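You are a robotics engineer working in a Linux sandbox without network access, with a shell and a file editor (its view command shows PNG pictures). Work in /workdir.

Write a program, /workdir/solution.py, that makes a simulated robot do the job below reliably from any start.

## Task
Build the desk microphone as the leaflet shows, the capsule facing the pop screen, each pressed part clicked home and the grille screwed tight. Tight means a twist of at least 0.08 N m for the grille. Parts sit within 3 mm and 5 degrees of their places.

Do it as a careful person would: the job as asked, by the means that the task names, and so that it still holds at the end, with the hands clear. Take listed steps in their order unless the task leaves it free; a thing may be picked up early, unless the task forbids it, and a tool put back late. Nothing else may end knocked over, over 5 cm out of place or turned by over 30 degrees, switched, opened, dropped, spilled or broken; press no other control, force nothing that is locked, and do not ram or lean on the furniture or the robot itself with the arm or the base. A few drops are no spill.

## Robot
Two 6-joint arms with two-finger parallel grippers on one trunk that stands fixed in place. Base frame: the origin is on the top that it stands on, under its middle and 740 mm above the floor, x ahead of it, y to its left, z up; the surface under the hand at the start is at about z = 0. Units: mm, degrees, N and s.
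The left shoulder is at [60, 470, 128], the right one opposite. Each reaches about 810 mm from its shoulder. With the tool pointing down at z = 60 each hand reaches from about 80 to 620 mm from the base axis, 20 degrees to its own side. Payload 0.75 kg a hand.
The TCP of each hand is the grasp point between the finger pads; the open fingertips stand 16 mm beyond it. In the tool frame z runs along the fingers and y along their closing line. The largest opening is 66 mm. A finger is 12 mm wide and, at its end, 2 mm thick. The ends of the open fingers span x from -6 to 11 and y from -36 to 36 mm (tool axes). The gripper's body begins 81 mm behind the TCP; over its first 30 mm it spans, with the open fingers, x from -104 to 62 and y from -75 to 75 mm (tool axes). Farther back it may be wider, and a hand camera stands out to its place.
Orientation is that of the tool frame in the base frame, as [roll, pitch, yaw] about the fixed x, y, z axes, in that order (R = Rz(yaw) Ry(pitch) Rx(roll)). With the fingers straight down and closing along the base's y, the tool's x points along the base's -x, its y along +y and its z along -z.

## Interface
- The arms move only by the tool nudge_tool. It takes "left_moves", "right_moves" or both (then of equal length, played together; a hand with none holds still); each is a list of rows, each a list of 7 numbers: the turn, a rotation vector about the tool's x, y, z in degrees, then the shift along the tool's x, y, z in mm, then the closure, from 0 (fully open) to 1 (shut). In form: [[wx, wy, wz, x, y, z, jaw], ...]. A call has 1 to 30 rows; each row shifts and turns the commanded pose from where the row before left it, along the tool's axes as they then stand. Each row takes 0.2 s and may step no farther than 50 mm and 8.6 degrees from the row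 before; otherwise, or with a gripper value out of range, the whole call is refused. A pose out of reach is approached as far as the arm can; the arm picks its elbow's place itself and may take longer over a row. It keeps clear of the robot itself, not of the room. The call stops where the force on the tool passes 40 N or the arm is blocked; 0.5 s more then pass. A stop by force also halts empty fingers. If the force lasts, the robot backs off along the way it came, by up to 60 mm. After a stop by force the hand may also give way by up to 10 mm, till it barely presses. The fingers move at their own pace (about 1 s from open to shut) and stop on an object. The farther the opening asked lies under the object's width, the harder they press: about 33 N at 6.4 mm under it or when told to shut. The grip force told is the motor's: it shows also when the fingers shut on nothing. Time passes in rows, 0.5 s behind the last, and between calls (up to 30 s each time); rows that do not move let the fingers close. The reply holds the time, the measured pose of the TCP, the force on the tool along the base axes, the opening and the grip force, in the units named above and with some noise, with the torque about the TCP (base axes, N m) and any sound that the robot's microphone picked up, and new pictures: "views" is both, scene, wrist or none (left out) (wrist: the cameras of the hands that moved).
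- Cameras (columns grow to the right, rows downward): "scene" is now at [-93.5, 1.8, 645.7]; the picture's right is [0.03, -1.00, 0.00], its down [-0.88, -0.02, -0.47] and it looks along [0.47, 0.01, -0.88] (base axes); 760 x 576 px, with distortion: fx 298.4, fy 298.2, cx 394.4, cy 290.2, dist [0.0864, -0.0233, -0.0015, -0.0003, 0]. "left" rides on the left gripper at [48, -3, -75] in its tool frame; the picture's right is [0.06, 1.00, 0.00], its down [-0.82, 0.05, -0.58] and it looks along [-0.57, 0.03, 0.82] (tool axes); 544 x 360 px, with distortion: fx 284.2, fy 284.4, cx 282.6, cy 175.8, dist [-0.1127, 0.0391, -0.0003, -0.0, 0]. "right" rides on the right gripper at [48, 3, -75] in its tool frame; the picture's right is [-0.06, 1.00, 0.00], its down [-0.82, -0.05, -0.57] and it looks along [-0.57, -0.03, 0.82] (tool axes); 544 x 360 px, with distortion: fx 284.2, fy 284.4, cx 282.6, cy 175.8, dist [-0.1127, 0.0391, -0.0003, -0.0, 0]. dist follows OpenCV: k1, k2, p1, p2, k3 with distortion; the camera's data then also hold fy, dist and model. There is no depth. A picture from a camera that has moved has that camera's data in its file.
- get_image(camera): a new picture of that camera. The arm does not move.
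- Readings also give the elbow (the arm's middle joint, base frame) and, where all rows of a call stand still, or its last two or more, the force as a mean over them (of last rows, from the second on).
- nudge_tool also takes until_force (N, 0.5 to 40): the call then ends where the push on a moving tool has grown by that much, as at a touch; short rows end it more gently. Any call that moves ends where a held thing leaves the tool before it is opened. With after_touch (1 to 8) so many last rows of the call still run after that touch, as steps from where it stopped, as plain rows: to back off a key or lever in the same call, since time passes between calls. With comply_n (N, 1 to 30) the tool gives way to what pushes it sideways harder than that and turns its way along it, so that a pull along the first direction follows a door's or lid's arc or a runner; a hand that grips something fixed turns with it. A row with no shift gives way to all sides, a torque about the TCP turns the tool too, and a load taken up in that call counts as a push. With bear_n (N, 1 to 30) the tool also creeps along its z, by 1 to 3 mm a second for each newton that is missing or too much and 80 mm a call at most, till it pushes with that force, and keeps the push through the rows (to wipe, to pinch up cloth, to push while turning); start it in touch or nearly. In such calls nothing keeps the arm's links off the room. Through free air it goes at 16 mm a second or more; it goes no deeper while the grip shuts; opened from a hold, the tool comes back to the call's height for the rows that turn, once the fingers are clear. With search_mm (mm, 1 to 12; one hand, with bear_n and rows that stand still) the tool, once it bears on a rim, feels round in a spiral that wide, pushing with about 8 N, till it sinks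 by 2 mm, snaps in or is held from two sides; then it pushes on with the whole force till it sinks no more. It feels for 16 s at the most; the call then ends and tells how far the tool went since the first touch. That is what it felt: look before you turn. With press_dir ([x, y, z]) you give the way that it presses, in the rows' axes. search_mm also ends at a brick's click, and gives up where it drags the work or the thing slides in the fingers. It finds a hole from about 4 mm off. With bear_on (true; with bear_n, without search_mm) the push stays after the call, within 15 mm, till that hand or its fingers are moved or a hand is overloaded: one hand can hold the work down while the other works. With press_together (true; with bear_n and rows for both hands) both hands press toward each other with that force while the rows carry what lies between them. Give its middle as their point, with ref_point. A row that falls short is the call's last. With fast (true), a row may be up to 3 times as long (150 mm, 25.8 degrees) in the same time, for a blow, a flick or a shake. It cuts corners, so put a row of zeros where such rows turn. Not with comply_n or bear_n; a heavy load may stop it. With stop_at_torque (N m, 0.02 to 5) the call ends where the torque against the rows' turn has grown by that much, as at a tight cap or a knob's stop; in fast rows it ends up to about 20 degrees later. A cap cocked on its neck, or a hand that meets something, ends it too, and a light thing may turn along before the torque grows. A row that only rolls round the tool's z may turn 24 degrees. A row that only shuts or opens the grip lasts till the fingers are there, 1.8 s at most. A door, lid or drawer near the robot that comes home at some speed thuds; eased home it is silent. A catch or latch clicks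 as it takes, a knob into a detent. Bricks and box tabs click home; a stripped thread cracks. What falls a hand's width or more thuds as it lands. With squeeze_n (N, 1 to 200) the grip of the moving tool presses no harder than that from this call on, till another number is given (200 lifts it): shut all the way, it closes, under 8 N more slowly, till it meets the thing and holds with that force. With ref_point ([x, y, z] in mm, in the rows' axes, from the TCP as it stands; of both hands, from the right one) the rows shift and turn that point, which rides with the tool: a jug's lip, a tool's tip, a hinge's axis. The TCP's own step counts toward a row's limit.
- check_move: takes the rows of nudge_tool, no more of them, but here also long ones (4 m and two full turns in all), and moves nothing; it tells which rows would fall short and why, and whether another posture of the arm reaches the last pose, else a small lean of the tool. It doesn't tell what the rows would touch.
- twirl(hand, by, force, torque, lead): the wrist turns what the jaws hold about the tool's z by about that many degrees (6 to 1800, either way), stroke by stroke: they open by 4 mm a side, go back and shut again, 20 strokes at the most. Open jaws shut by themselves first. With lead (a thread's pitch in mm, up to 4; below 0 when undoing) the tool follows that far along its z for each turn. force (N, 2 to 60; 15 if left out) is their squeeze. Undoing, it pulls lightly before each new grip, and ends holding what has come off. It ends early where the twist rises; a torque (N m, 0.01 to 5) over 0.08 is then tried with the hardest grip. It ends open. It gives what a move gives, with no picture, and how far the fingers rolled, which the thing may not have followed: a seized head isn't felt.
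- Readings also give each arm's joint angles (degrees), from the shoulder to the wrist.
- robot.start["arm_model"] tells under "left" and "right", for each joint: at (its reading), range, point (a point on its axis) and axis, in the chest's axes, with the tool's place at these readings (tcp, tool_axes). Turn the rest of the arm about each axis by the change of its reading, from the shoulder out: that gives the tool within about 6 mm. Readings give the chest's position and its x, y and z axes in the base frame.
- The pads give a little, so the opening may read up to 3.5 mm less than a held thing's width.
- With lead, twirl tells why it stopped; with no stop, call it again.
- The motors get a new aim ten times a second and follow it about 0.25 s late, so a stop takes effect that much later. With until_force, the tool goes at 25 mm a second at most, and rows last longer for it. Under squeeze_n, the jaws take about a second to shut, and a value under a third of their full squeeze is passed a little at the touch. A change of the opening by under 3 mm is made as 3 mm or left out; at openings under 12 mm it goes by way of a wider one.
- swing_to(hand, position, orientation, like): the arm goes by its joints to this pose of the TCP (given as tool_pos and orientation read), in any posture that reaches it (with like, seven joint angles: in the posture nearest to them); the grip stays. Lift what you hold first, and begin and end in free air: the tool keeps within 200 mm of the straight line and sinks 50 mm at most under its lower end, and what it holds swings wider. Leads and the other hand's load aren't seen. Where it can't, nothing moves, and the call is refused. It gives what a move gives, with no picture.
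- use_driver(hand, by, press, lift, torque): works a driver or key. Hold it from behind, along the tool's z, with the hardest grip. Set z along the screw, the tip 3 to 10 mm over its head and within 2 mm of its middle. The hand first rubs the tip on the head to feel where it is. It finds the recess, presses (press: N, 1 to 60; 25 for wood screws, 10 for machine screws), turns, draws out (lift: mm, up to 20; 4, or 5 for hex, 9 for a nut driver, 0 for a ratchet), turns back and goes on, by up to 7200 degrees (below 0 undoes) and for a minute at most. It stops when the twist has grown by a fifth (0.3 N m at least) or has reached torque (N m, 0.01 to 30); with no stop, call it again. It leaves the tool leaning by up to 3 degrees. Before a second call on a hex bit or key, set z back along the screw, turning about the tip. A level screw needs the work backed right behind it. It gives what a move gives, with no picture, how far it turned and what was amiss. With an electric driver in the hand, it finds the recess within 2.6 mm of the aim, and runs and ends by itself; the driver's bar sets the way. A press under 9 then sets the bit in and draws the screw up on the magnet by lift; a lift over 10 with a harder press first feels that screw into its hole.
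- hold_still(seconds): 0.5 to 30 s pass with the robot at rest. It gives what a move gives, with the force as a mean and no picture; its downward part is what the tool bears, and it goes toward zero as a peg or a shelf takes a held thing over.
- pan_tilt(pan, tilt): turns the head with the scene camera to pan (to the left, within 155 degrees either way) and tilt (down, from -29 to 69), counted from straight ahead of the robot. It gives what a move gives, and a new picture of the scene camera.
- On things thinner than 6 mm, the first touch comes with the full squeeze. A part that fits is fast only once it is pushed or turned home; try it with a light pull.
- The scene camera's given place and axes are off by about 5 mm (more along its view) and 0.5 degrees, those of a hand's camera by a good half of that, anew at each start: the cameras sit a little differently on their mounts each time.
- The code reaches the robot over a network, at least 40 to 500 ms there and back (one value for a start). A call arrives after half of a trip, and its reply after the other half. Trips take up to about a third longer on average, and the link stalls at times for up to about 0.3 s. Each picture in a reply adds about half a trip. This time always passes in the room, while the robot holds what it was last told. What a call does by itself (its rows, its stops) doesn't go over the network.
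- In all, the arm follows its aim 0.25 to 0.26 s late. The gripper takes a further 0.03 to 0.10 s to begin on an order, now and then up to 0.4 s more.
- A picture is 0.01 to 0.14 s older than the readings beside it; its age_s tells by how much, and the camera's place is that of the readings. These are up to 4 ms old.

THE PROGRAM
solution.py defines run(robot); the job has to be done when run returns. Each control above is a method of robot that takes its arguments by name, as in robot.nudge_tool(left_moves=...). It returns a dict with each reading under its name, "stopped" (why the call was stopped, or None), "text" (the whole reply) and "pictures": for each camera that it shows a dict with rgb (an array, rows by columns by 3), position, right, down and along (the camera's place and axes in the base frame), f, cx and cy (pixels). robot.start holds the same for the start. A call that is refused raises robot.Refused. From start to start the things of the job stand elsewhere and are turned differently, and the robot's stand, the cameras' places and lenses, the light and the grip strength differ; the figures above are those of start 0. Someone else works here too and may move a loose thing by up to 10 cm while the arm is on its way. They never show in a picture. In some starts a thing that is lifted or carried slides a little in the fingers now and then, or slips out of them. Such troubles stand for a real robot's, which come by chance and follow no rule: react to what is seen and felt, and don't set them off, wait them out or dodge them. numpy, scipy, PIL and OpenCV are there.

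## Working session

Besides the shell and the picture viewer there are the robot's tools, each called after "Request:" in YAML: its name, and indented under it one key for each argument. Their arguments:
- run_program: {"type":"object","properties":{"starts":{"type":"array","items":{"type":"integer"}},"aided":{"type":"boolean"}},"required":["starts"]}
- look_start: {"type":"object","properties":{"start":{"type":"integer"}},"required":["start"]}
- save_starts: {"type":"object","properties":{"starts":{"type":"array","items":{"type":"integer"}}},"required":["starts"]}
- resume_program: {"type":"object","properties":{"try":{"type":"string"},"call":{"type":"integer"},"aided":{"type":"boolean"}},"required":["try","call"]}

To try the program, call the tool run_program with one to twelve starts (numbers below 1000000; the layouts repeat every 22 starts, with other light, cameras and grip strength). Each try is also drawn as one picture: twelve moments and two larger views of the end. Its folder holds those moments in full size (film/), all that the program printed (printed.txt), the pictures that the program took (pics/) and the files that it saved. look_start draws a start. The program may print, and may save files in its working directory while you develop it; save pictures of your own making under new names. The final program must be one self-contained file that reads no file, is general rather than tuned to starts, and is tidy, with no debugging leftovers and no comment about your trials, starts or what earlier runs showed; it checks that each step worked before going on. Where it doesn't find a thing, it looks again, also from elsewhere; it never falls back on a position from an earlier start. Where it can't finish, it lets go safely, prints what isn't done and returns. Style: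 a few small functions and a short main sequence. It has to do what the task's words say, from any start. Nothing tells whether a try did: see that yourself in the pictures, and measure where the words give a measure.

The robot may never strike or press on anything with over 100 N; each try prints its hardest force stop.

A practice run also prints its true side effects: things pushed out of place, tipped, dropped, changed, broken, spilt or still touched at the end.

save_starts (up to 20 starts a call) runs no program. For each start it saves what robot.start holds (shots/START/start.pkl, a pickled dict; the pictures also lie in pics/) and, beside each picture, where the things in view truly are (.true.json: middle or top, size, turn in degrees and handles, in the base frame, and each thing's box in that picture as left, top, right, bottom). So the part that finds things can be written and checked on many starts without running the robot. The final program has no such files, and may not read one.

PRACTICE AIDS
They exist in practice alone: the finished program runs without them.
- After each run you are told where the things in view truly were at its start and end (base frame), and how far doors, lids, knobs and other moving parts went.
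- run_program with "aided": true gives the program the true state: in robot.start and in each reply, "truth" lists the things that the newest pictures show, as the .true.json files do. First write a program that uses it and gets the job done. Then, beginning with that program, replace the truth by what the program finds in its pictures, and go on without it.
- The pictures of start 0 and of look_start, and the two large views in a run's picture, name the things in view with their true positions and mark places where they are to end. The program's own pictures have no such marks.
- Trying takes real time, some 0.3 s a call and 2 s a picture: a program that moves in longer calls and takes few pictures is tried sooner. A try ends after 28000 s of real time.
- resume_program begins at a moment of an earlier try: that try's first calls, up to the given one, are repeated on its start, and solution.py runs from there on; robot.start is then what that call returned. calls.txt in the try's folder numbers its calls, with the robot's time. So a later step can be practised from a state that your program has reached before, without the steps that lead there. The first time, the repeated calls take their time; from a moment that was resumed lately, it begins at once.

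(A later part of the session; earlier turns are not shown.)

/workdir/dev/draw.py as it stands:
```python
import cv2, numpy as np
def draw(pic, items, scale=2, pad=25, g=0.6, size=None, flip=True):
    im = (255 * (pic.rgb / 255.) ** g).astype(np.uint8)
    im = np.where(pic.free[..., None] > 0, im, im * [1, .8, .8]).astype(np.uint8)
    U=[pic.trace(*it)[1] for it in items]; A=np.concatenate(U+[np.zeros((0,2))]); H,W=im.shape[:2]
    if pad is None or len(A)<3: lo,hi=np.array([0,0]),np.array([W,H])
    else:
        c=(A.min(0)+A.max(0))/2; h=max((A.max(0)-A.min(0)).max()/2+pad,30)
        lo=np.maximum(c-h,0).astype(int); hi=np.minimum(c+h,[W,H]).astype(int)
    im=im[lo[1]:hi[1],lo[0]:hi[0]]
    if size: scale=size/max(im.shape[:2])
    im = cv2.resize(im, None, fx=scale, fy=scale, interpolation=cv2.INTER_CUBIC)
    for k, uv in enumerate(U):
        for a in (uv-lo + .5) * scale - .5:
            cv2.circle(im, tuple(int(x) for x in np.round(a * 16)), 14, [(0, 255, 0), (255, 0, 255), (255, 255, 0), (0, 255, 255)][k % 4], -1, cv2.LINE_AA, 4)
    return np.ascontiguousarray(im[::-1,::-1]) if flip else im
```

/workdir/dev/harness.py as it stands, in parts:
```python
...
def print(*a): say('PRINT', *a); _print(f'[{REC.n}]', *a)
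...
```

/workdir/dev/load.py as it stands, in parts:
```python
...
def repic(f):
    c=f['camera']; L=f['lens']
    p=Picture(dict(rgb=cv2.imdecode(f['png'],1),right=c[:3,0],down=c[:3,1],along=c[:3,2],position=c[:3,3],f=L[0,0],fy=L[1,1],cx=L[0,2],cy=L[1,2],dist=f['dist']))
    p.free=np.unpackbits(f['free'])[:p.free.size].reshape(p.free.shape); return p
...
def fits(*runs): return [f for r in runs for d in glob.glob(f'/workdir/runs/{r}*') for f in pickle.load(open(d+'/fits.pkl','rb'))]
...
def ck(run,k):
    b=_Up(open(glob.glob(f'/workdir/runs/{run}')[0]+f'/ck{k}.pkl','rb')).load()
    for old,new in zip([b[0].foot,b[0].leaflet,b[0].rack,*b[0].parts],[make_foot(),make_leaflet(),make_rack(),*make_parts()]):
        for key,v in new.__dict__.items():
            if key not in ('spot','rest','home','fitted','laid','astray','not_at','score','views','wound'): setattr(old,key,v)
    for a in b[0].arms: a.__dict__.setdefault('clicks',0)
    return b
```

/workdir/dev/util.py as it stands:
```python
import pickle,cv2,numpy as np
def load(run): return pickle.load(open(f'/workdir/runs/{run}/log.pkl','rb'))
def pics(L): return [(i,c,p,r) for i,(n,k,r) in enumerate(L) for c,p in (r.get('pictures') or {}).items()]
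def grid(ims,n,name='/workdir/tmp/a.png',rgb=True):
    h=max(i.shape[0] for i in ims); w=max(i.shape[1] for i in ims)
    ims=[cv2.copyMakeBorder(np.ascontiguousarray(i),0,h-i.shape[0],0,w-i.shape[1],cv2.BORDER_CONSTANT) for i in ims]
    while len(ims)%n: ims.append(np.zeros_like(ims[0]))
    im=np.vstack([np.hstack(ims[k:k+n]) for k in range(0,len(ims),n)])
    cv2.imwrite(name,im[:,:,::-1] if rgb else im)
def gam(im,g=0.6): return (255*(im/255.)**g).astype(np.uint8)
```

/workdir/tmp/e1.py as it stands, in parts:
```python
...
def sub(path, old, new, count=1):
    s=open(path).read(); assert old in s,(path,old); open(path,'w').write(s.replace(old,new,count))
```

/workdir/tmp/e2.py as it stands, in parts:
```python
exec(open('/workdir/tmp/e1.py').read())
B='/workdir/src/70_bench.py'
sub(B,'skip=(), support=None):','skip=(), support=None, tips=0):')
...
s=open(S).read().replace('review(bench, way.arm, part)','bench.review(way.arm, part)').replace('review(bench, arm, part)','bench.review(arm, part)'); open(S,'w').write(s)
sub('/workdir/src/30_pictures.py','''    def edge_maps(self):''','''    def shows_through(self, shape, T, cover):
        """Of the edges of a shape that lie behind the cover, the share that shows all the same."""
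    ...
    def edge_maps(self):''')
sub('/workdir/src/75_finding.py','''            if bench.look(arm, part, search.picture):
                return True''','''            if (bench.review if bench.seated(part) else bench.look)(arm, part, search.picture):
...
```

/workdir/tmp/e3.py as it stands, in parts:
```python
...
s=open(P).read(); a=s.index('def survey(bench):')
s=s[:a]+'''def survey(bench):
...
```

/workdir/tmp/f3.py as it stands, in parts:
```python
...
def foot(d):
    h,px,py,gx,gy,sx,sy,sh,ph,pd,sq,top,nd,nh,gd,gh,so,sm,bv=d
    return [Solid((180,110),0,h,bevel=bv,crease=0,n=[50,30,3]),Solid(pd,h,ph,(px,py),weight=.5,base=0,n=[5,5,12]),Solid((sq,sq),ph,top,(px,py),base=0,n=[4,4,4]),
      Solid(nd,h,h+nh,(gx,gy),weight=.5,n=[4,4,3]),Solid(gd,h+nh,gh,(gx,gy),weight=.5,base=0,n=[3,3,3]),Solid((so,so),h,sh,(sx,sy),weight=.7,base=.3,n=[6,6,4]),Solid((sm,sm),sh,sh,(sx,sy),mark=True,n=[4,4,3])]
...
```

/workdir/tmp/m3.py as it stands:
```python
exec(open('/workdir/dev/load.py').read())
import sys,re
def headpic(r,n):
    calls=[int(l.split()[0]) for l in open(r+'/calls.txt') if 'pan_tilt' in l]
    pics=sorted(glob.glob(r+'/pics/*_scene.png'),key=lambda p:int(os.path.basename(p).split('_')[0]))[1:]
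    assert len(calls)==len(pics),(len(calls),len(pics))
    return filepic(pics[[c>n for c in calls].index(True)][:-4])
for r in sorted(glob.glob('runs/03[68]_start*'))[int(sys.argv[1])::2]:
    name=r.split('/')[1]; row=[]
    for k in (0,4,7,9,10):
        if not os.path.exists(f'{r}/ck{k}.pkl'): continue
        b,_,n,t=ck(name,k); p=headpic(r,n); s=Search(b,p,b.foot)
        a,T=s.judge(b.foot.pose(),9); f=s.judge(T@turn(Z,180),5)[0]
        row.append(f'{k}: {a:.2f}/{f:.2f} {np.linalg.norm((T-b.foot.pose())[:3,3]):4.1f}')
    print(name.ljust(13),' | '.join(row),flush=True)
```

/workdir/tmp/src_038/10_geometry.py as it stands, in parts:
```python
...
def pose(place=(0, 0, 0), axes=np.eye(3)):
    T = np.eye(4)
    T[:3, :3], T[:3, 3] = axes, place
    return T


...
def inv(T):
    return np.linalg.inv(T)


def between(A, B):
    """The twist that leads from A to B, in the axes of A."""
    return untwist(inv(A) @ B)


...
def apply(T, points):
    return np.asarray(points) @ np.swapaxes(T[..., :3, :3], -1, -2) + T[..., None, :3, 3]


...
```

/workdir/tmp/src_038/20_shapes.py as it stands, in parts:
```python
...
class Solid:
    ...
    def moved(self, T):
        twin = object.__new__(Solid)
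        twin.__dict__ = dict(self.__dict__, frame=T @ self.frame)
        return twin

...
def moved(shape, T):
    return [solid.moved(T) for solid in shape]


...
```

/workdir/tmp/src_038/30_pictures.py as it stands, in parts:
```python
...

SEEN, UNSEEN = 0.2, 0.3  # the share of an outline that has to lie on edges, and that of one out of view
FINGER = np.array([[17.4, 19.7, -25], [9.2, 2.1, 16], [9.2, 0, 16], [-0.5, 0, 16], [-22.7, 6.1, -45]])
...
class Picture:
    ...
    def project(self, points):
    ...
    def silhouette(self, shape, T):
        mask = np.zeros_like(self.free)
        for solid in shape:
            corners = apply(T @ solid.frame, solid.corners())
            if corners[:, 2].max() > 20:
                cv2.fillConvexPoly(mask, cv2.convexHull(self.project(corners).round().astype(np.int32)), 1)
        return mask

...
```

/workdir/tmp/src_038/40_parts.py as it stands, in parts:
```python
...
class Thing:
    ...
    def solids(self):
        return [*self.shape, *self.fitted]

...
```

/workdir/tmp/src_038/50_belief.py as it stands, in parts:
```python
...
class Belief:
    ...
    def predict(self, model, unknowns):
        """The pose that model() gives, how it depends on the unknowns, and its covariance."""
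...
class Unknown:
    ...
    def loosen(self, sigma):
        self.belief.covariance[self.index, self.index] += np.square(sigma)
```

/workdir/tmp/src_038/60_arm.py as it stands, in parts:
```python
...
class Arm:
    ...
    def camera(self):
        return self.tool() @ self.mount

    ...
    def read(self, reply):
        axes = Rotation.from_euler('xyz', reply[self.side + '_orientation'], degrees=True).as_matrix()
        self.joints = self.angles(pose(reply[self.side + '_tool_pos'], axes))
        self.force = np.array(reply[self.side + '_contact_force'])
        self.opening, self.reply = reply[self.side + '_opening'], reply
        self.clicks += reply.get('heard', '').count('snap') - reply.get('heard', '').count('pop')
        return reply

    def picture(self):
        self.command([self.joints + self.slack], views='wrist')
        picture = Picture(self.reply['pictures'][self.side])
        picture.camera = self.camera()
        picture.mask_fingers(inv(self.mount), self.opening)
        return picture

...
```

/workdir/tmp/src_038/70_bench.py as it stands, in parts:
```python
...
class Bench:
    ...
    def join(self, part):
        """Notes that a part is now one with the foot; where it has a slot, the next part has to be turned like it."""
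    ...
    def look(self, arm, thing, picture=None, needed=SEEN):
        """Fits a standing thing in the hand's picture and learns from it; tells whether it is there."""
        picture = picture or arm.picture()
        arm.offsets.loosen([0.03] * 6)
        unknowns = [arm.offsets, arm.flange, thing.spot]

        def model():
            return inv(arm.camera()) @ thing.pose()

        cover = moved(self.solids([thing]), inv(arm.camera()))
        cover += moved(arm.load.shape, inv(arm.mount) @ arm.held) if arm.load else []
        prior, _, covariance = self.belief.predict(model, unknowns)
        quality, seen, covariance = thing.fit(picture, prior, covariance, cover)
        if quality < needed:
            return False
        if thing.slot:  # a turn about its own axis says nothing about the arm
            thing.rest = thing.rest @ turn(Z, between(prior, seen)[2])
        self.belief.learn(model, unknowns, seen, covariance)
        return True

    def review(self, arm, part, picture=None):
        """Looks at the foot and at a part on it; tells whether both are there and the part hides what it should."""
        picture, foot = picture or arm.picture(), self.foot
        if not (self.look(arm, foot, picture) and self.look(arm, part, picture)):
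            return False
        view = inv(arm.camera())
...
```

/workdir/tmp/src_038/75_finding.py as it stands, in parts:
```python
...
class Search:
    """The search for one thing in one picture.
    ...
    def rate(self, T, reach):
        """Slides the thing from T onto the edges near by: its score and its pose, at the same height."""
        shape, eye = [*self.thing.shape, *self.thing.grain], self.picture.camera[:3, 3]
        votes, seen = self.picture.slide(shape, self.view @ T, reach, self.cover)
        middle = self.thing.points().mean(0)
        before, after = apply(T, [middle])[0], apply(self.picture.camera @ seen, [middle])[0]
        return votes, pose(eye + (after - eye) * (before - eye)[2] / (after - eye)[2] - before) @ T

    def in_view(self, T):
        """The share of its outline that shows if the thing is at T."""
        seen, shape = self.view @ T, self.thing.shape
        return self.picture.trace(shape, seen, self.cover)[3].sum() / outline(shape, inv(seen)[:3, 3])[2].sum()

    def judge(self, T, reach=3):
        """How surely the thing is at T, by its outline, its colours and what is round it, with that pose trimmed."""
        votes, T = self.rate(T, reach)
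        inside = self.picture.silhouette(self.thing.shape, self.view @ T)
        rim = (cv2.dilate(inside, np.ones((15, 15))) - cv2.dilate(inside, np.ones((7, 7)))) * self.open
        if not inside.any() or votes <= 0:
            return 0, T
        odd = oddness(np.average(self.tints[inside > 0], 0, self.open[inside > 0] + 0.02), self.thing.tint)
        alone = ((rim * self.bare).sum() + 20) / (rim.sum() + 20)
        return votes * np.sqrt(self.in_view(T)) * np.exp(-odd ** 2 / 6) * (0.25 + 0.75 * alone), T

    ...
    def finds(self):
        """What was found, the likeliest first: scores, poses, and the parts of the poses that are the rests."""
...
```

```bash
cd /workdir; python3 - <<'EOF'
exec(open('/workdir/tmp/e1.py').read())
p='/workdir/src/75_finding.py'
sub(p,"shape, eye = [*self.thing.shape, *self.thing.grain]","shape, eye = [*self.thing.solids(), *self.thing.grain]")
sub(p,"seen, shape = self.view @ T, self.thing.shape","seen, shape = self.view @ T, self.thing.solids()")
sub(p,"""        inside = self.picture.silhouette(self.thing.shape, self.view @ T)
        rim = (cv2.dilate(inside, np.ones((15, 15))) - cv2.dilate(inside, np.ones((7, 7)))) * self.open
""","""        whole, borne = (self.picture.silhouette(s, self.view @ T) for s in (self.thing.solids(), self.thing.fitted))
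        rim = (cv2.dilate(whole, np.ones((15, 15))) - cv2.dilate(whole, np.ones((7, 7)))) * self.open
        inside = whole - borne
""")
EOF
export OMP_NUM_THREADS=1 OPENBLAS_NUM_THREADS=1; (python3 tmp/m3.py 0 > tmp/m3_0.txt &  python3 tmp/m3.py 1 > tmp/m3_1.txt; wait); cat tmp/m3_0.txt tmp/m3_1.txt
```

```text
036_start68   0: 0.60/0.36 14.2 | 4: 0.63/0.22 14.1 | 7: 0.60/0.10 16.0 | 9: 0.61/0.10 13.9 | 10: 0.60/0.15 15.6
036_start70   0: 0.50/0.30  5.3 | 4: 0.51/0.15  6.9
036_start74   0: 0.61/0.37  2.4 | 4: 0.62/0.16  5.5 | 7: 0.66/0.15  2.4 | 9: 0.65/0.14  4.8 | 10: 0.60/0.13  2.4
036_start76   0: 0.63/0.38 11.0 | 4: 0.63/0.23 13.2 | 7: 0.64/0.11 14.5 | 9: 0.68/0.09 13.1 | 10: 0.64/0.13 13.1
036_start80   0: 0.58/0.35  4.2 | 4: 0.55/0.15  4.2 | 7: 0.58/0.11  5.4 | 9: 0.60/0.11  5.4 | 10: 0.58/0.11  5.4
036_start82   0: 0.65/0.35  1.8 | 4: 0.61/0.19  2.7 | 7: 0.62/0.10  3.7 | 9: 0.70/0.10  2.7 | 10: 0.65/0.13  1.8
038_start100  0: 0.62/0.37 12.6 | 4: 0.63/0.20 14.7 | 7: 0.61/0.12 14.7 | 9: 0.64/0.19 16.5 | 10: 0.63/0.18 15.3
038_start106  0: 0.62/0.36  1.9 | 4: 0.66/0.21  2.8 | 7: 0.62/0.11  3.8 | 9: 0.67/0.10  2.8 | 10: 0.62/0.12  1.9
038_start108  0: 0.54/0.34  2.4 | 4: 0.50/0.16  2.4 | 7: 0.56/0.12  2.4 | 9: 0.59/0.11  0.0 | 10: 0.53/0.13  0.0
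038_start89   0: 0.59/0.35 12.8 | 4: 0.60/0.17 12.7 | 7: 0.65/0.13 12.6 | 9: 0.62/0.11 14.5 | 10: 0.62/0.11 13.9
038_start93   0: 0.65/0.37  9.4 | 4: 0.66/0.22 12.2 | 7: 0.62/0.08 10.1 | 9: 0.69/0.08 12.2 | 10: 0.66/0.08 12.2
038_start95   0: 0.53/0.30  5.1 | 4: 0.58/0.17  6.6 | 7: 0.53/0.10  7.7 | 9: 0.60/0.08  6.6 | 10: 0.59/0.10  9.1
036_start69   0: 0.63/0.38  6.1 | 4: 0.60/0.20  8.1 | 7: 0.60/0.09  8.0 | 9: 0.67/0.09  6.4 | 10: 0.63/0.10  6.4
036_start71   0: 0.67/0.38  8.2 | 4: 0.67/0.21  8.2 | 7: 0.64/0.10  8.1
036_start75   0: 0.67/0.40  2.9 | 4: 0.67/0.19  2.0 | 7: 0.64/0.10  4.6 | 9: 0.70/0.10  2.9 | 10: 0.64/0.09  4.6
036_start79   0: 0.49/0.31  1.9 | 4: 0.59/0.14  1.9 | 7: 0.60/0.10  1.9 | 9: 0.62/0.09  1.9 | 10: 0.60/0.09  1.9
036_start81   0: 0.59/0.32 10.3 | 4: 0.65/0.16 13.1 | 7: 0.64/0.11 12.0 | 9: 0.66/0.11 13.0 | 10: 0.62/0.13 12.0
036_start84   0: 0.56/0.32  2.1 | 4: 0.54/0.20  2.1 | 7: 0.57/0.08  5.6
038_start105  0: 0.63/0.36  3.5 | 4: 0.59/0.17  2.3 | 7: 0.63/0.14  3.4 | 9: 0.66/0.13  2.3 | 10: 0.60/0.15  3.4
038_start107  0: 0.64/0.46  7.6 | 4: 0.58/0.17  7.6 | 7: 0.63/0.13  7.5 | 9: 0.61/0.21  7.4 | 10: 0.61/0.19  9.7
038_start88   0: 0.62/0.37 12.9 | 4: 0.60/0.18 14.6 | 7: 0.58/0.10 15.6 | 9: 0.63/0.08 14.5 | 10: 0.58/0.08 14.6
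038_start92   0: 0.58/0.32  7.4 | 4: 0.62/0.15  6.5 | 7: 0.63/0.11  6.5 | 9: 0.64/0.10  6.5 | 10: 0.62/0.09  6.5
038_start94   0: 0.49/0.34  7.7 | 4: 0.55/0.16  8.1 | 7: 0.44/0.08  7.7 | 9: 0.43/0.10  7.7 | 10: 0.52/0.13  9.9
038_start99   0: 0.66/0.35  3.9 | 4: 0.64/0.21  5.8 | 7: 0.61/0.10  3.9 | 9: 0.68/0.11  5.8 | 10: 0.65/0.11  5.8
```

```bash
cd /workdir; python3 - <<'EOF'
exec(open('/workdir/tmp/e1.py').read())
p='/workdir/src/70_bench.py'
sub(p,'''        """Fits a standing thing in the hand's picture and learns from it; tells whether it is there."""
        picture = picture or arm.picture()
        arm.offsets.loosen([0.03] * 6)
        unknowns = [arm.offsets, arm.flange, thing.spot]

        def model():
            return inv(arm.camera()) @ thing.pose()

        cover = moved(self.solids([thing]), inv(arm.camera()))
        cover += moved(arm.load.shape, inv(arm.mount) @ arm.held) if arm.load else []
        prior, _, covariance = self.belief.predict(model, unknowns)
        quality, seen, covariance = thing.fit(picture, prior, covariance, cover)
        if quality < needed:
''','''        """Fits a standing thing in the hand's picture and learns from it; tells whether it is there.

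        A poor fit is tried again with more doubt about the arm, and the doubt stays if that fits far better.
        """
        picture, unknowns = picture or arm.picture(), [arm.offsets, arm.flange, thing.spot]
        cover = moved(self.solids([thing]), inv(arm.camera()))
        cover += moved(arm.load.shape, inv(arm.mount) @ arm.held) if arm.load else []

        def model():
            return inv(arm.camera()) @ thing.pose()

        def fit(doubt):
            arm.offsets.loosen([doubt] * 6)
            prior, _, covariance = self.belief.predict(model, unknowns)
            return *thing.fit(picture, prior, covariance, cover), prior, self.belief.covariance.copy()

        best = fit(0.03)
        if best[0] < GOOD:
            thing.spot.loosen([1.5, 1.5, 1, 0, 0, 0])
            second = fit(0.5)
            best = second if second[0] > max(best[0] + 0.14, GOOD) else best
        quality, seen, covariance, prior, self.belief.covariance = best
        if quality < needed:
''')
sub('/workdir/src/30_pictures.py',"SEEN, UNSEEN = 0.2, 0.3  # the share of an outline that has to lie on edges, and that of one out of view",
"SEEN, GOOD = 0.2, 0.45  # the share of an outline that has to lie on edges, and that of a good fit\nUNSEEN = 0.3  # the share that an outline out of view counts for")
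EOF
cat > tmp/m4.py <<'EOF'
exec(open('/workdir/tmp/m3.py').read().split("for r in")[0])
import time
for r in sorted(glob.glob('runs/03[68]_start*'))[int(sys.argv[1])::2]:
    name=r.split('/')[1]; row=[]
    for k in (4,10):
        if not os.path.exists(f'{r}/ck{k}.pkl'): continue
        b,_,n,t=ck(name,k); p=headpic(r,n); s=Search(b,p,b.foot); t=time.time()
        f=s.finds()
        row.append(f'{k}: {f[0][0]:.2f} {between(b.foot.pose(),f[0][1])[2:5].round()} {time.time()-t:.0f}s' if f else 'none')
    print(name.ljust(13),' | '.join(row),flush=True)
EOF
export OMP_NUM_THREADS=1 OPENBLAS_NUM_THREADS=1; (python3 tmp/m4.py 0 > tmp/m3_0.txt &  python3 tmp/m4.py 1 > tmp/m3_1.txt; wait); cat tmp/m3_0.txt tmp/m3_1.txt
```

```text
036_start68   4: 0.61 [ 0. -2. 14.] 3s | 10: 0.60 [-2. -5. 14.] 6s
036_start70   4: 0.52 [1. 5. 4.] 3s
036_start74   4: 0.62 [ 0. -5. -1.] 4s | 10: 0.60 [ 0. -2.  1.] 7s
036_start76   4: 0.63 [  0. -12.   4.] 4s | 10: 0.63 [ -0. -10.   3.] 6s
036_start80   4: 0.55 [0. 3. 5.] 5s | 10: 0.56 [1. 2. 4.] 8s
036_start82   4: 0.60 [-2.  3. -1.] 4s | 10: 0.65 [ 0.  2. -1.] 8s
038_start100  4: 0.64 [-1. -1. 13.] 5s | 10: 0.62 [-1. -1. 15.] 8s
038_start106  4: 0.66 [-0.  2. -3.] 4s | 10: 0.62 [-1.  2. -0.] 8s
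038_start108  4: 0.52 [ 1. -2.  1.] 4s | 10: 0.52 [ 0. -2.  0.] 8s
038_start89   4: 0.60 [-0. -4. 13.] 4s | 10: 0.62 [ 0. -6. 12.] 8s
038_start93   4: 0.66 [ -0.   4. -10.] 4s | 10: 0.66 [ -1.   5. -11.] 8s
038_start95   4: 0.60 [-0.  2.  6.] 4s | 10: 0.58 [-1.  3.  9.] 8s
036_start69   4: 0.59 [-0. -8. -2.] 4s | 10: 0.64 [-1. -7. -2.] 6s
036_start71   4: 0.66 [ 2. -9. -5.] 3s
036_start75   4: 0.66 [-1. -3.  2.] 3s | 10: 0.65 [-1. -3.  3.] 8s
036_start79   4: 0.60 [ 0. -0.  1.] 4s | 10: 0.60 [-0. -2.  0.] 6s
036_start81   4: 0.62 [  3.  -5. -11.] 4s | 10: 0.62 [  0.  -4. -12.] 8s
036_start84   4: 0.55 [-1.  3.  3.] 4s
038_start105  4: 0.59 [-1.  3. -1.] 4s | 10: 0.60 [-1.  2. -3.] 8s
038_start107  4: 0.59 [-0. -8.  2.] 4s | 10: 0.62 [ 0. -9.  1.] 8s
038_start88   4: 0.59 [  1. -12.   2.] 5s | 10: 0.58 [ -0. -13.   1.] 8s
038_start92   4: 0.62 [ 1. -4.  5.] 4s | 10: 0.62 [ 1. -1.  7.] 8s
038_start94   4: 0.53 [1. 3. 6.] 4s | 10: 0.52 [-1.  3.  7.] 7s
038_start99   4: 0.64 [ 0. -0. -7.] 4s | 10: 0.64 [ 2.  1. -4.] 8s
```

```bash
cd /workdir; cat dev/presses.py; python3 dev/presses.py 038; grep -h SOUND runs/038_*/dev.txt | sed 's/^\[[0-9 ]*\]//' | sort | uniq -c; grep -c "PUSH_HOME" runs/038_*/dev.txt; grep -h "STOPPED\|REFUSED" runs/038_*/dev.txt | cut -c1-200
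```

```text
import sys,re,glob
for d in sorted(glob.glob(f'/workdir/runs/{sys.argv[1]}*')):
    print(d); out=[]
    for l in open(d+'/dev.txt'):
        m=re.search(r'\[(\d+) (\d+)\] ==== \d+ (.*)',l)
        if m: print(' '.join(out)); out=[m[3].split()[-1].ljust(7), f'@{m[1]}']
        m=re.search(r'press off \[(.*?)\].*F \[(.*?)\]',l)
        if m:
            o=[float(x) for x in m[1].split()]; F=[float(x) for x in m[2].split()]
            if F[2]>6 or 'snap' in l: out.append(f'{o[2]:.1f}/{F[2]:.0f}'+('*' if 'snap' in l else ''))
        m=re.search(r'    press (\S+)$',l)
        if m: out.append('|')
        m=re.search(r'grip 0 -> (\S+)',l)
        if m: out.append('op'+m[1])
        m=re.search(r'  (SET_DOWN|PUSH_HOME|SWEEP)',l)
        if m: out.append(m[1])
        m=re.search(r'twirl (.*) (\S+)$',l)
        if m: out.append(f'tw({m[1][-12:]}:{m[2]})')
        if 'PRINT' in l: out.append('<'+l.strip().split('PRINT ')[1].replace('Trying again: ','')[:60]+'>')
        if 'STOPPED' in l or 'REFUSED' in l: out.append('<'+l.strip()[:90]+'>')
    print(' '.join(out))
/workdir/runs/038_start100

knob    @32 op22.0 | 8.3/16 8.1/13 | 1.4/12 1.2/18 0.4/18*
tube    @95 op20.9 | 0.5/12 0.5/14
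damper  @151 op36.0 | -0.1/9 -0.3/16
cup     @200 op42.1 | 1.9/8 1.8/13 1.6/19 1.5/22 0.6/19*
board   @252 op24.8 | 2.0/7 2.1/10 2.0/15 1.8/16 1.8/16 1.7/20 1.1/22*
band    @308 <the brass band is not where it was.> op51.5 | 17.2/6 16.3/8 1.3/8 1.2/9 0.5/18 0.5/15
sleeve  @367 op48.8 | 0.8/10 0.7/15
deck    @415 op48.4 | 1.2/7 1.1/14 1.1/15 1.1/15 1.1/21 0.2/21*
capsule @468 op30.2 | 1.7/15 1.7/16 1.6/18 0.7/21*
grille  @519 op48.8 | 4.2/8 4.3/9 4.2/16 tw( 201.0] None:240.0) tw( 199.6] None:240.0) tw( 200.2] None:240.0) tw( 199.0] None:240.0) tw(ue asked for:107.0) tw(ue asked for:0.0)
screen  @608 <the foot is not where it seemed to be.> <the foot is not where it seemed to be.> <the foot is not where it seemed to be.> <the foot is not where it seemed to be.> <the foot is not where it seemed to be.> <the foot is not where it seemed to be.> <the foot is not where it seemed to be.> <the foot is not where it seemed to be.> <the foot is not where it seemed to be.> <the foot is not where it seemed to be.> <the foot is not where it seemed to be.> <the foot is not where it seemed to be.> <Stopped: the pop screen could not be fitted. Not fitted: pop>
/workdir/runs/038_start105

knob    @33 op21.9 | 1.8/12 0.9/15*
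tube    @76 op20.6 | 0.7/12 0.7/12
damper  @134 op35.2 | 11.7/12 -0.2/7 -0.2/10 -0.3/15
cup     @180 op42.0 | 12.4/11 2.0/14 1.9/15 1.8/18 1.2/20 0.5/22*
board   @229 op24.8 | -0.7/9 -0.8/14 -1.0/14 -1.0/17 -2.0/17*
band    @289 op51.1 | 0.6/7 0.4/11 0.4/16
sleeve  @332 op48.4 | 0.5/8 0.5/13 0.5/15
deck    @374 op48.3 | 1.7/8 1.6/14 1.5/16 1.4/18 0.3/22*
capsule @422 op43.6 SET_DOWN | 1.4/14 1.4/20 op30.1 | 2.7/8 2.6/10 2.5/14 2.2/18 1.0/16*
grille  @509 op48.4 | 3.4/10 3.4/15 tw( 197.5] None:240.0) tw( 195.9] None:240.0) tw( 191.1] None:240.0) tw( 196.8] None:240.0) tw(ue asked for:107.0) tw(ue asked for:5.0)
screen  @597 op12.9 | 1.1/7 1.1/10 0.8/14 -0.1/16*
/workdir/runs/038_start106

knob    @32 op22.1 | 1.3/11 1.2/14 0.2/18*
tube    @81 op20.8 | 0.7/7 0.6/13
damper  @147 op36.0 | -0.1/6 -1.2/14 -1.8/13
cup     @193 op42.2 | 1.8/13 1.8/12 1.5/16 0.8/16 0.8/19 0.4/19 -2.3/22*
board   @248 op24.8 | 1.6/7 1.3/15 1.2/16 0.4/20*
band    @298 op51.8 | -0.2/11 -0.3/15
sleeve  @349 op49.2 | 0.5/7 0.5/12 0.5/15
deck    @390 op48.5 | 0.9/9 0.6/14 0.5/15 0.4/20 0.2/19*
capsule @440 op43.6 SET_DOWN | -1.2/7 -1.3/10 -1.4/17 op30.4 | 1.7/10 1.7/12 1.6/15 0.3/13*
grille  @526 op48.8 | 4.7/8 3.6/11 3.6/12 tw( 197.7] None:240.0) tw( 197.3] None:240.0) tw( 196.6] None:240.0) tw( 195.8] None:240.0) tw(ue asked for:110.0) tw(ue asked for:0.0)
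screen  @617 op5.6 | 0.2/7 -0.0/12 -1.0/16*
/workdir/runs/038_start107

knob    @32 op21.9 | 7.5/10 0.8/13 0.8/15 -0.0/16*
tube    @75 op20.4 | 0.5/7 0.4/8 0.4/8 0.5/16
damper  @138 op35.7 | -0.7/11 -0.9/16
cup     @196 op42.0 | 1.5/8 1.4/14 1.4/16 1.4/16 1.3/21 0.7/18*
board   @246 op24.9 | 2.6/9 2.4/16 2.4/14 2.3/18 1.3/21*
band    @293 op51.9 | 0.1/11 -0.0/12 -0.0/16
sleeve  @351 op48.6 | 0.8/13
deck    @397 op48.6 | 1.0/11 1.0/12 0.9/12 0.8/19 0.8/21 0.1/25* PUSH_HOME op0.0 | 2.5/10 2.5/10 2.3/14 2.3/17 2.2/16 1.4/22*
capsule @479 op30.3 | 1.8/10 1.7/12 1.6/16 1.5/21 0.7/24*
grille  @531 op48.6 | 9.1/6 8.8/7 5.4/10 5.4/10 5.4/15 tw( 190.9] None:240.0) tw( 181.1] None:240.0) tw( 157.5] None:173.0) tw( 192.9] None:240.0) tw( 147.4] None:173.0) tw(ue asked for:8.0)
screen  @614 op5.7 | 0.3/9 0.2/14 -0.5/20*
/workdir/runs/038_start108

knob    @32 op21.8 | 0.3/7 -0.0/15 -0.0/15 -0.8/16*
tube    @82 op21.1 | 0.5/10 0.5/13
damper  @135 op34.9 | -0.3/12 -0.2/12 -0.3/19
cup     @189 op42.3 | 12.8/9 2.1/7 2.0/10 1.8/10 1.8/18 1.7/20 0.8/17*
board   @238 op24.8 | 6.1/8 1.4/9 1.3/13 1.2/18 0.2/19*
band    @289 op51.3 | 10.2/9 1.2/8 0.4/16
sleeve  @341 op49.1 | 1.5/6 1.2/13
deck    @382 op48.5 | 0.9/7 0.6/11 0.5/14 0.5/13 0.4/16 0.3/16 -0.9/20*
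capsule @435 op30.3 | 1.8/8 1.7/14 1.7/15 1.6/21 0.8/21*
grille  @487 op49.0 | 3.2/14 tw( 194.7] None:240.0) tw( 159.4] None:183.0) tw( 154.9] None:133.0) tw( 155.7] None:151.0) tw( 194.6] None:240.0) tw(ue asked for:130.0) tw(ue asked for:5.0)
screen  @574 op12.9 | 1.0/6 1.0/10 0.9/11 0.7/14 -0.5/18*
/workdir/runs/038_start88

knob    @32 op21.9 | 0.5/9 0.4/12 -0.6/18*
tube    @73 op20.9 | 0.3/9 0.2/11 0.1/16
damper  @127 op36.1 | -0.4/13 -0.5/17
cup     @171 op42.2 | 1.5/7 1.5/11 1.4/12 1.3/17 1.3/17 1.2/21 0.1/23*
board   @219 op24.9 | 2.5/8 2.5/12 2.4/14 2.2/17 2.2/18 1.5/21*
band    @268 op51.9 | 0.3/12 0.2/17
sleeve  @316 op48.8 | 0.9/10 0.8/12 0.8/12
deck    @358 op48.3 | 4.0/9 1.1/10 1.1/10 1.1/8 1.0/15 1.0/17 0.8/13 0.8/23 0.7/23 -0.2/24*
capsule @417 op30.2 | 5.6/10 1.3/10 1.4/6 1.3/11 1.1/14 1.0/19 0.1/21*
grille  @466 op48.6 | 3.0/8 3.0/14 tw( 200.7] None:240.0) tw( 200.7] None:240.0) tw( 204.0] None:240.0) tw( 198.6] None:240.0) tw(ue asked for:172.0) tw(ue asked for:5.0)
screen  @552 op12.9 | 0.6/7 0.3/16 0.2/14 -0.5/20*
/workdir/runs/038_start89

knob    @32 op22.0 | 1.6/7 1.4/10 0.2/17*
tube    @80 op20.6 | 0.4/12 0.3/15
damper  @134 op36.2 | -0.7/9 -0.8/12
cup     @192 op42.2 | 1.9/7 1.8/10 1.7/16 1.6/19 1.1/21 1.0/19 0.9/20 -0.3/28*
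board   @242 op24.8 | -0.2/7 -0.3/8 -0.6/15 -0.9/14 -1.6/18*
band    @301 op52.0 | 0.7/9 0.7/16
sleeve  @350 op48.4 | 1.2/10 1.1/14 1.1/14
deck    @394 op48.2 | 1.2/9 1.2/10 1.2/15 1.1/13 1.0/18 0.9/18 -0.2/20*
capsule @453 op30.2 | 1.8/8 1.7/12 1.7/14 1.5/19 0.3/20 -0.2/20*
grille  @503 op48.8 | 4.9/10 5.0/14 tw( 194.9] None:240.0) tw( 193.7] None:240.0) tw( 192.0] None:240.0) tw( 196.2] None:240.0) tw(ue asked for:106.0) tw(ue asked for:0.0)
screen  @584 op12.8 | 1.3/6 1.0/13 0.9/14 0.0/13*
/workdir/runs/038_start92

knob    @32 op21.8 | 1.1/8 1.0/15 0.1/15*
tube    @77 op20.6 | 0.9/18 0.7/19
damper  @131 op36.2 | -0.7/11 -0.7/14
cup     @181 op42.1 | 1.6/7 1.5/13 1.3/19 1.2/19 0.2/20*
board   @235 op10.9 | 0.0/9 -0.1/7 -0.1/9 -0.1/7 -0.3/18 -1.2/18*
band    @288 op51.8 | 0.4/11 0.4/14
sleeve  @342 op48.6 | 0.9/7 0.7/18
deck    @390 op48.3 | 1.4/8 1.4/15 1.4/19 1.4/23 1.4/25 1.4/29 1.4/31 1.3/34 PUSH_HOME op0.0 | 2.4/13 2.3/19 2.4/21 2.2/23 1.4/27*
capsule @468 op30.1 SET_DOWN | -0.0/6 -0.2/8 -0.4/11 -0.8/16 op30.2 | 2.4/11 2.3/19 2.3/20 1.3/24*
grille  @557 op49.0 | 4.2/10 4.2/15 tw( 201.7] None:240.0) tw( 200.8] None:240.0) tw( 201.5] None:240.0) tw( 202.3] None:240.0) tw(ue asked for:101.0) tw(ue asked for:0.0)
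screen  @649 op13.0 SET_DOWN | -0.2/7 -0.2/14 op13.0 | -0.6/13 -0.7/15 -1.6/22*
/workdir/runs/038_start93

knob    @32 op21.7 | 8.8/8 8.7/10 1.8/13 1.7/18 0.8/15*
tube    @75 op20.6 | 0.8/12 0.8/16
damper  @133 op36.0 | -0.4/8 -0.5/12 -0.9/17
cup     @181 op42.3 | 1.7/6 1.6/7 1.5/16 1.6/16 1.4/19 1.4/21 0.2/22*
board   @238 op24.8 | 8.0/14 8.0/12 8.0/12 8.0/17 7.9/17 | 1.2/10 1.1/17 1.1/14 1.0/18 0.2/21*
band    @308 op51.1 | 0.2/10 0.2/12 0.1/10 0.2/16
sleeve  @359 op48.6 | -0.2/12 -0.2/13
deck    @402 op48.3 | 1.2/12 1.1/17 1.1/19 1.0/21 1.0/24 0.9/28 0.9/32 PUSH_HOME op0.0 | 0.9/10 0.8/15 0.8/13 0.7/18 0.6/19 -0.0/24*
capsule @470 op30.1 SET_DOWN | 0.4/11 0.4/11 0.4/14 op30.1 | 2.0/6 2.4/9 2.2/14 2.2/16 2.1/20 0.4/19*
grille  @559 op48.6 | 4.4/9 4.3/16 tw( 196.8] None:240.0) tw( 194.5] None:240.0) tw( 196.7] None:240.0) tw( 197.6] None:240.0) tw(ue asked for:107.0) tw(ue asked for:7.0)
screen  @639 op5.2 | -0.1/8 -0.4/14*
/workdir/runs/038_start94

knob    @38 op21.8 | 1.8/7 1.7/12 0.9/17*
tube    @78 op20.7 | 0.6/11 0.5/18
damper  @130 op36.4 | 0.1/7 -0.0/15
cup     @177 op42.2 | 1.8/9 1.8/16 1.7/17 1.7/20 0.7/17*
board   @240 op24.8 | 2.7/9 2.6/13 2.5/13 2.5/16 1.7/22*
band    @289 op51.3 | 10.5/9 1.3/9 1.2/12 1.0/9 0.6/17
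sleeve  @338 op49.0 | 0.6/12 0.6/10 0.6/12 0.5/19
deck    @385 op48.3 | 1.1/8 0.9/10 0.8/12 0.7/19 0.7/22 0.7/25 0.7/31 0.6/31 PUSH_HOME op0.0 | 2.4/9 2.3/16 2.3/19 2.2/22 1.4/25*
capsule @452 op30.3 | 1.8/10 1.6/13 1.5/18 1.4/22 0.5/26*
grille  @500 op48.3 | 3.9/8 3.8/12 3.8/17 tw( 203.8] None:240.0) tw( 202.8] None:240.0) tw( 200.4] None:240.0) tw( 203.5] None:240.0) tw(ue asked for:106.0) tw(ue asked for:0.0)
screen  @583 op12.9 | -0.3/9 -0.3/13 -1.4/16*
/workdir/runs/038_start95

knob    @46 op21.8 <the foot is not where it was.> | 14.4/17 14.4/17 | 14.0/17 13.9/16 | 13.8/13 13.8/13 | 13.6/15 13.7/15 | 13.8/15 13.8/18 | 13.8/16 13.8/15 | 13.8/16 13.7/18 | 13.6/16 13.7/12 | 13.6/14 13.6/17 | 13.6/16 13.6/16 | 13.8/15 13.8/12 13.8/16 | 13.6/14 14.0/13 | 13.8/16 13.8/17 | 13.2/16 13.4/14 SET_DOWN | 4.0/17 4.0/19 <the gain knob does not go onto its seat.> op21.8 <the foot is not where it was.> | 13.1/15 5.7/10 5.6/11 4.4/11*
tube    @302 op20.8 | 58.7/12 58.7/12 58.7/14 | 3.2/9 3.1/10 3.1/14
damper  @375 op36.2 | -0.6/13 -0.6/11 -1.0/15
cup     @428 op42.2 | 3.1/8 2.8/14 2.3/17 1.9/18 1.9/19 1.0/25*
board   @483 op25.0 | -0.9/7 -0.8/7 -0.9/10 -0.9/11 -1.0/15 -1.0/16 -1.6/14 -2.1/24*
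band    @545 op51.8 | 1.7/10 1.7/12 1.6/16
sleeve  @594 op49.0 | 1.2/12 1.2/10 1.1/16
deck    @641 op48.3 | 0.8/11 0.5/12 0.2/15 0.2/18 0.1/20 -0.5/22*
capsule @695 op43.5 SET_DOWN | 0.6/10 0.6/10 0.4/15 op30.1 | 1.7/8 1.5/14 1.4/18 1.4/20 0.5/19*
grille  @781 op48.3 | 3.9/10 4.0/14 tw( 191.3] None:240.0) tw( 196.5] None:240.0) tw( 193.4] None:240.0) tw( 192.6] None:240.0) tw(ue asked for:106.0) tw(ue asked for:5.0)
screen  @876 op5.8 | 0.5/9 0.3/13 -0.7/14*
/workdir/runs/038_start99

knob    @33 op21.6 | 8.2/13 1.4/12 1.4/13 1.2/16 0.5/20*
tube    @81 op20.9 | 0.2/10 0.1/16
damper  @134 op35.6 | 25.5/7 -0.1/9 -0.2/11 -1.6/14
cup     @184 op42.5 | 2.4/8 2.0/14 1.9/12 1.6/17 1.5/19 0.8/20 -0.4/21*
board   @241 op24.8 | 1.8/9 1.3/16 0.2/19*
band    @287 op51.8 | 0.6/7 -0.2/15 -0.2/12 -0.3/13
sleeve  @337 op49.0 | -0.3/10 -0.3/16
deck    @385 op48.2 | 1.2/11 1.1/12 1.2/13 1.1/15 1.1/18 1.1/16 1.0/21 -0.3/20*
capsule @445 op30.2 SET_DOWN | -0.2/16 -0.3/20 op30.2 | 2.2/11 2.3/13 2.1/18 2.0/20 0.5/22*
grille  @531 op48.6 | 3.5/6 3.5/12 3.5/16 tw( 201.4] None:240.0) tw( 202.0] None:240.0) tw( 200.3] None:240.0) tw( 198.8] None:240.0) tw(ue asked for:110.0) tw(ue asked for:0.0)
screen  @617 op5.4 | 0.5/12 0.3/13 -0.5/18*
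      1     SOUND pop
     72     SOUND snap
runs/038_start100/dev.txt:0
runs/038_start105/dev.txt:0
runs/038_start106/dev.txt:0
runs/038_start107/dev.txt:1
runs/038_start108/dev.txt:0
runs/038_start88/dev.txt:0
runs/038_start89/dev.txt:0
runs/038_start92/dev.txt:1
runs/038_start93/dev.txt:1
runs/038_start94/dev.txt:1
runs/038_start95/dev.txt:0
runs/038_start99/dev.txt:0
```

```bash
cd /workdir; python3 - <<'EOF'
import pickle,glob,numpy as np
for r in ['038_start107','038_start108','038_start88']:
    L=pickle.load(open(f'runs/{r}/calls.pkl','rb'))
    print(r)
    for i,(n,k,rep) in enumerate(L):
        if n=='twirl':
            h=k['hand']; p=L[i-1][2]
            print(' ',h,p[h+'_tool_pos'],'->',rep[h+'_tool_pos'],p[h+'_orientation'],rep[h+'_orientation'],np.round(rep['time']-p['time']),rep['fingers rolled'],rep[h+'_contact_force'],rep[h+'_opening'],[round(x) for x in p[h+'_joint angles']])
            ex=[l for l in rep['text'].split('\n') if not l.startswith(('left','right','time','chest','head','truth'))]
            print('     ',ex)
EOF
for r in runs/03[2-8]_*; do [ -f $r/dev.txt ] && echo $r $(grep "twirl" $r/dev.txt | sed -E 's/.*, ([0-9.]+)\].* ([0-9.]+)$/\1:\2/' | tr '\n' ' '); done
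```

```text
038_start107
  right [286.2, -33.2, 200.0] -> [284.5, -36.9, 190.9] [178.7, -1.9, -94.1] [-178.1, -2.7, -155.1] 38.0 240.0 [0.7, 0.7, -1.6] 66.0 [62, 30, 0, 52, 0, 100, -23]
      ['fingers rolled: 240.0', 'strokes: 3']
  right [285.4, -34.0, 201.8] -> [286.1, -37.8, 181.1] [178.8, -2.2, -93.9] [-178.1, -2.4, -154.6] 34.0 240.0 [0.1, 1.3, -1.2] 66.0 [63, 30, 0, 51, 0, 101, -24]
      ['fingers rolled: 240.0', 'strokes: 3']
  right [286.1, -33.8, 198.6] -> [288.2, -37.4, 157.5] [178.7, -2.4, -93.8] [-179.3, 4.5, 66.9] 60.0 173.0 [0.7, 2.8, 0.3] 66.0 [62, 31, 0, 51, 0, 101, -24]
      ['fingers rolled: 173.0', 'strokes: 5']
  right [286.3, -33.8, 197.6] -> [288.0, -39.3, 192.9] [178.6, -2.8, -93.7] [-177.9, -1.9, -153.5] 19.0 240.0 [-2.1, -3.1, -2.9] 66.0 [62, 31, 0, 51, 0, 101, -24]
      ['fingers rolled: 240.0', 'strokes: 3']
  right [286.6, -34.0, 201.7] -> [288.5, -42.2, 147.4] [178.7, -2.4, -94.2] [-179.2, 4.6, 66.4] 63.0 173.0 [0.2, -0.1, -0.1] 65.7 [62, 31, 0, 50, 0, 102, -23]
      ['fingers rolled: 173.0', 'strokes: 5']
  right [285.9, -34.4, 201.6] -> [289.2, -35.1, 200.9] [179.0, -2.4, -94.0] [-179.9, -2.4, -115.5] 14.0 8.0 [2.2, 3.9, 2.1] 66.0 [63, 30, 0, 51, 0, 101, -23]
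      ['fingers rolled: 8.0', 'strokes: 2', 'stopped: the twist at the wrist rose to the torque asked for']
038_start108
  right [255.8, -10.2, 203.7] -> [255.4, -9.6, 194.7] [178.3, 0.1, -132.7] [-179.1, -1.1, 116.5] 40.0 240.0 [0.6, 2.3, 0.3] 66.0 [66, 30, 0, 52, 2, 98, 19]
      ['fingers rolled: 240.0', 'strokes: 3']
  right [256.7, -11.7, 205.3] -> [256.3, -8.4, 159.4] [178.3, -0.3, -132.8] [-177.7, 0.3, 70.9] 66.0 183.0 [1.3, 2.6, 0.1] 65.8 [66, 30, 0, 51, 2, 99, 19]
      ['fingers rolled: 183.0', 'strokes: 5']
  right [256.3, -10.1, 202.4] -> [255.0, -8.9, 154.9] [178.4, -0.4, -132.9] [-178.0, -0.6, 108.4] 67.0 133.0 [2.1, 4.8, 0.3] 66.0 [66, 30, 0, 51, 2, 98, 19]
      ['fingers rolled: 133.0', 'strokes: 5']
  right [256.3, -9.7, 202.4] -> [255.3, -8.3, 155.7] [178.3, -0.3, -132.8] [-177.6, 0.1, 93.1] 65.0 151.0 [1.4, 3.5, 1.0] 65.8 [66, 30, 0, 51, 2, 98, 19]
      ['fingers rolled: 151.0', 'strokes: 5']
  right [256.7, -9.8, 203.8] -> [257.9, -11.0, 194.6] [178.2, -0.1, -132.8] [178.8, -1.8, 164.1] 26.0 240.0 [1.5, 3.0, 1.2] 66.0 [66, 30, 0, 51, 2, 98, 19]
      ['fingers rolled: 240.0', 'strokes: 3']
  right [255.8, -10.1, 203.6] -> [255.5, -8.6, 166.5] [178.4, -0.5, -132.7] [-177.3, 0.6, 89.1] 68.0 130.0 [1.0, 3.0, 1.6] 65.6 [66, 30, 0, 51, 2, 99, 19]
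      ['fingers rolled: 130.0', 'strokes: 4', 'stopped: the twist at the wrist rose to the torque asked for']
  right [257.2, -10.1, 203.7] -> [255.4, -9.8, 205.9] [178.2, -0.1, -132.5] [178.2, -0.5, -141.8] 14.0 5.0 [0.2, 1.5, 0.9] 66.0 [66, 30, 0, 51, 2, 98, 19]
      ['fingers rolled: 5.0', 'strokes: 2', 'stopped: the twist at the wrist rose to the torque asked for']
038_start88
  left [188.4, 51.7, 206.2] -> [186.3, 51.3, 200.7] [-176.8, 0.9, 107.5] [-178.9, 3.5, 48.5] 26.0 240.0 [-0.8, 0.7, -0.5] 65.9 [72, 15, 0, 75, 3, 90, -1]
      ['fingers rolled: 240.0', 'strokes: 3']
  left [187.7, 51.1, 205.8] -> [189.6, 53.7, 200.7] [-177.0, 1.0, 107.5] [-179.1, 3.1, 48.1] 20.0 240.0 [0.0, 0.1, -0.9] 65.9 [72, 15, 0, 75, 3, 90, -1]
      ['fingers rolled: 240.0', 'strokes: 3']
  left [188.4, 52.7, 206.3] -> [186.0, 51.5, 204.0] [-176.9, 0.9, 108.0] [-179.8, 3.0, 39.5] 26.0 240.0 [-0.3, -1.5, 1.3] 65.5 [72, 15, 0, 75, 3, 90, -1]
      ['fingers rolled: 240.0', 'strokes: 3']
  left [188.6, 52.3, 204.7] -> [186.1, 54.3, 198.6] [-176.8, 1.1, 107.6] [-178.5, 3.7, 48.3] 19.0 240.0 [-0.1, -0.7, 0.2] 65.9 [71, 15, 0, 75, 3, 89, -1]
      ['fingers rolled: 240.0', 'strokes: 3']
  left [188.8, 52.8, 206.3] -> [188.0, 51.6, 204.4] [-176.9, 0.8, 107.6] [-177.1, 1.2, 111.6] 35.0 172.0 [-0.4, 1.0, -1.5] 65.9 [72, 15, 0, 75, 3, 90, -1]
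      ['fingers rolled: 172.0', 'strokes: 4', 'stopped: the twist at the wrist rose to the torque asked for']
  left [188.6, 51.7, 206.5] -> [187.3, 51.2, 207.3] [-176.9, 1.1, 107.8] [-177.3, 1.7, 95.8] 13.0 5.0 [0.2, 0.3, -1.3] 65.9 [72, 15, 0, 75, 3, 90, -1]
      ['fingers rolled: 5.0', 'strokes: 2', 'stopped: the twist at the wrist rose to the torque asked for']
runs/032_start36 190.2:240.0 192.8:240.0 192.6:240.0 200.0:240.0 193.5:106.0 203.5:0.0
runs/032_start40 196.6:240.0 194.8:240.0 195.4:240.0 196.5:240.0 198.9:111.0 201.9:5.0
runs/032_start47 213.4:0.0 213.1:0.0 202.5:0.0
runs/032_start48 199.4:240.0 198.7:240.0 196.1:240.0 201.0:240.0 202.1:106.0 201.0:0.0
runs/032_start49 194.0:240.0 196.8:240.0 194.6:240.0 196.2:240.0 200.5:106.0 201.7:0.0
runs/032_start55 196.2:240.0 196.4:240.0 198.3:240.0 199.0:240.0 200.9:106.0 201.4:5.0
runs/032_start56 199.0:240.0 199.4:240.0 200.1:240.0 199.0:240.0 202.1:105.0 201.5:5.0
runs/032_start57 190.8:240.0 191.2:240.0 193.6:240.0 198.1:240.0 197.7:101.0 199.6:0.0
runs/032_start59 196.6:240.0 195.8:240.0 190.4:240.0 195.8:240.0 196.0:106.0 200.2:5.0
runs/032_start60 200.1:240.0 200.3:240.0 195.7:240.0 201.7:240.0 197.5:240.0 200.7:18.0 200.9:0.0
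runs/032_start61 199.7:240.0 188.3:240.0 195.3:240.0 197.9:240.0 196.5:101.0 202.0:0.0
runs/032_start65 194.6:240.0 199.1:240.0 188.7:240.0 192.1:240.0 201.9:174.0 198.0:0.0
runs/033_start59
runs/034_start57
runs/035_start47 202.6:240.0 199.4:240.0 198.1:240.0 198.7:240.0 201.6:106.0 202.4:12.0 202.0:0.0
runs/036_start68 201.0:240.0 195.9:240.0 204.4:240.0 199.2:240.0 201.7:106.0 200.3:5.0
runs/036_start69 199.3:240.0 199.2:240.0 199.6:240.0 198.1:240.0 201.6:107.0 203.0:0.0
runs/036_start70
runs/036_start71
runs/036_start74 200.9:240.0 197.9:240.0 198.4:240.0 200.5:240.0 203.6:102.0 204.5:12.0 203.0:5.0
runs/036_start75 194.5:240.0 193.5:240.0 194.4:240.0 196.4:240.0 199.8:106.0 198.6:0.0
runs/036_start76 197.6:240.0 199.8:240.0 200.9:240.0 201.1:240.0 200.4:106.0 202.0:7.0
runs/036_start79 185.0:240.0 168.2:213.0 166.7:233.0 172.8:213.0 193.0:180.0 198.1:5.0
runs/036_start80 195.0:240.0 192.3:240.0 187.9:240.0 186.7:240.0 198.9:106.0 204.2:0.0
runs/036_start81 193.6:240.0 199.9:240.0 197.9:240.0 186.5:240.0 196.3:106.0 198.0:0.0
runs/036_start82 186.1:240.0 196.5:240.0 195.2:240.0 198.8:240.0 198.6:106.0 201.0:0.0
runs/036_start84
runs/037_start74
runs/038_start100 201.0:240.0 199.6:240.0 200.2:240.0 199.0:240.0 201.7:107.0 203.1:0.0
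runs/038_start105 197.5:240.0 195.9:240.0 191.1:240.0 196.8:240.0 199.5:107.0 202.4:5.0
runs/038_start106 197.7:240.0 197.3:240.0 196.6:240.0 195.8:240.0 198.7:110.0 202.1:0.0
runs/038_start107 190.9:240.0 181.1:240.0 157.5:173.0 192.9:240.0 147.4:173.0 200.9:8.0
runs/038_start108 194.7:240.0 159.4:183.0 154.9:133.0 155.7:151.0 194.6:240.0 166.5:130.0 205.9:5.0
runs/038_start88 200.7:240.0 200.7:240.0 204.0:240.0 198.6:240.0 204.4:172.0 207.3:5.0
runs/038_start89 194.9:240.0 193.7:240.0 192.0:240.0 196.2:240.0 195.4:106.0 201.1:0.0
runs/038_start92 201.7:240.0 200.8:240.0 201.5:240.0 202.3:240.0 201.4:101.0 201.4:0.0
runs/038_start93 196.8:240.0 194.5:240.0 196.7:240.0 197.6:240.0 199.4:107.0 201.2:7.0
runs/038_start94 203.8:240.0 202.8:240.0 200.4:240.0 203.5:240.0 203.7:106.0 202.9:0.0
runs/038_start95 191.3:240.0 196.5:240.0 193.4:240.0 192.6:240.0 197.3:106.0 198.3:5.0
runs/038_start99 201.4:240.0 202.0:240.0 200.3:240.0 198.8:240.0 201.5:110.0 203.3:0.0
```

```bash
cd /workdir; python3 - <<'EOF'
exec(open('/workdir/dev/load.py').read())
ims=[]
for r in ['038_start93','038_start99','038_start105','038_start106']:
    F=fits(r); c=[f for f in F if f['name']=='capsule' and f['fn']=='look']
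    for f in c[:1]+c[2:3]+c[-2:]:
        p=repic(f); T=f['out'][1]; u,v=p.project(apply(T,[[0,0,25]]))[0]; s=int(32*284/np.linalg.norm(T[:3,3]))
        im=cv2.getRectSubPix(p.rgb,(2*s,2*s),(float(u),float(v))); im=cv2.resize(im,(330,330),interpolation=cv2.INTER_CUBIC)
        side='+x' if inv(T)[0,3]>0 else '-x'
        cv2.putText(im,r[9:]+' '+side,(4,18),0,.6,(255,0,0),2); ims.append(im)
grid(ims,4)
EOF
```

```text
(no output)
```

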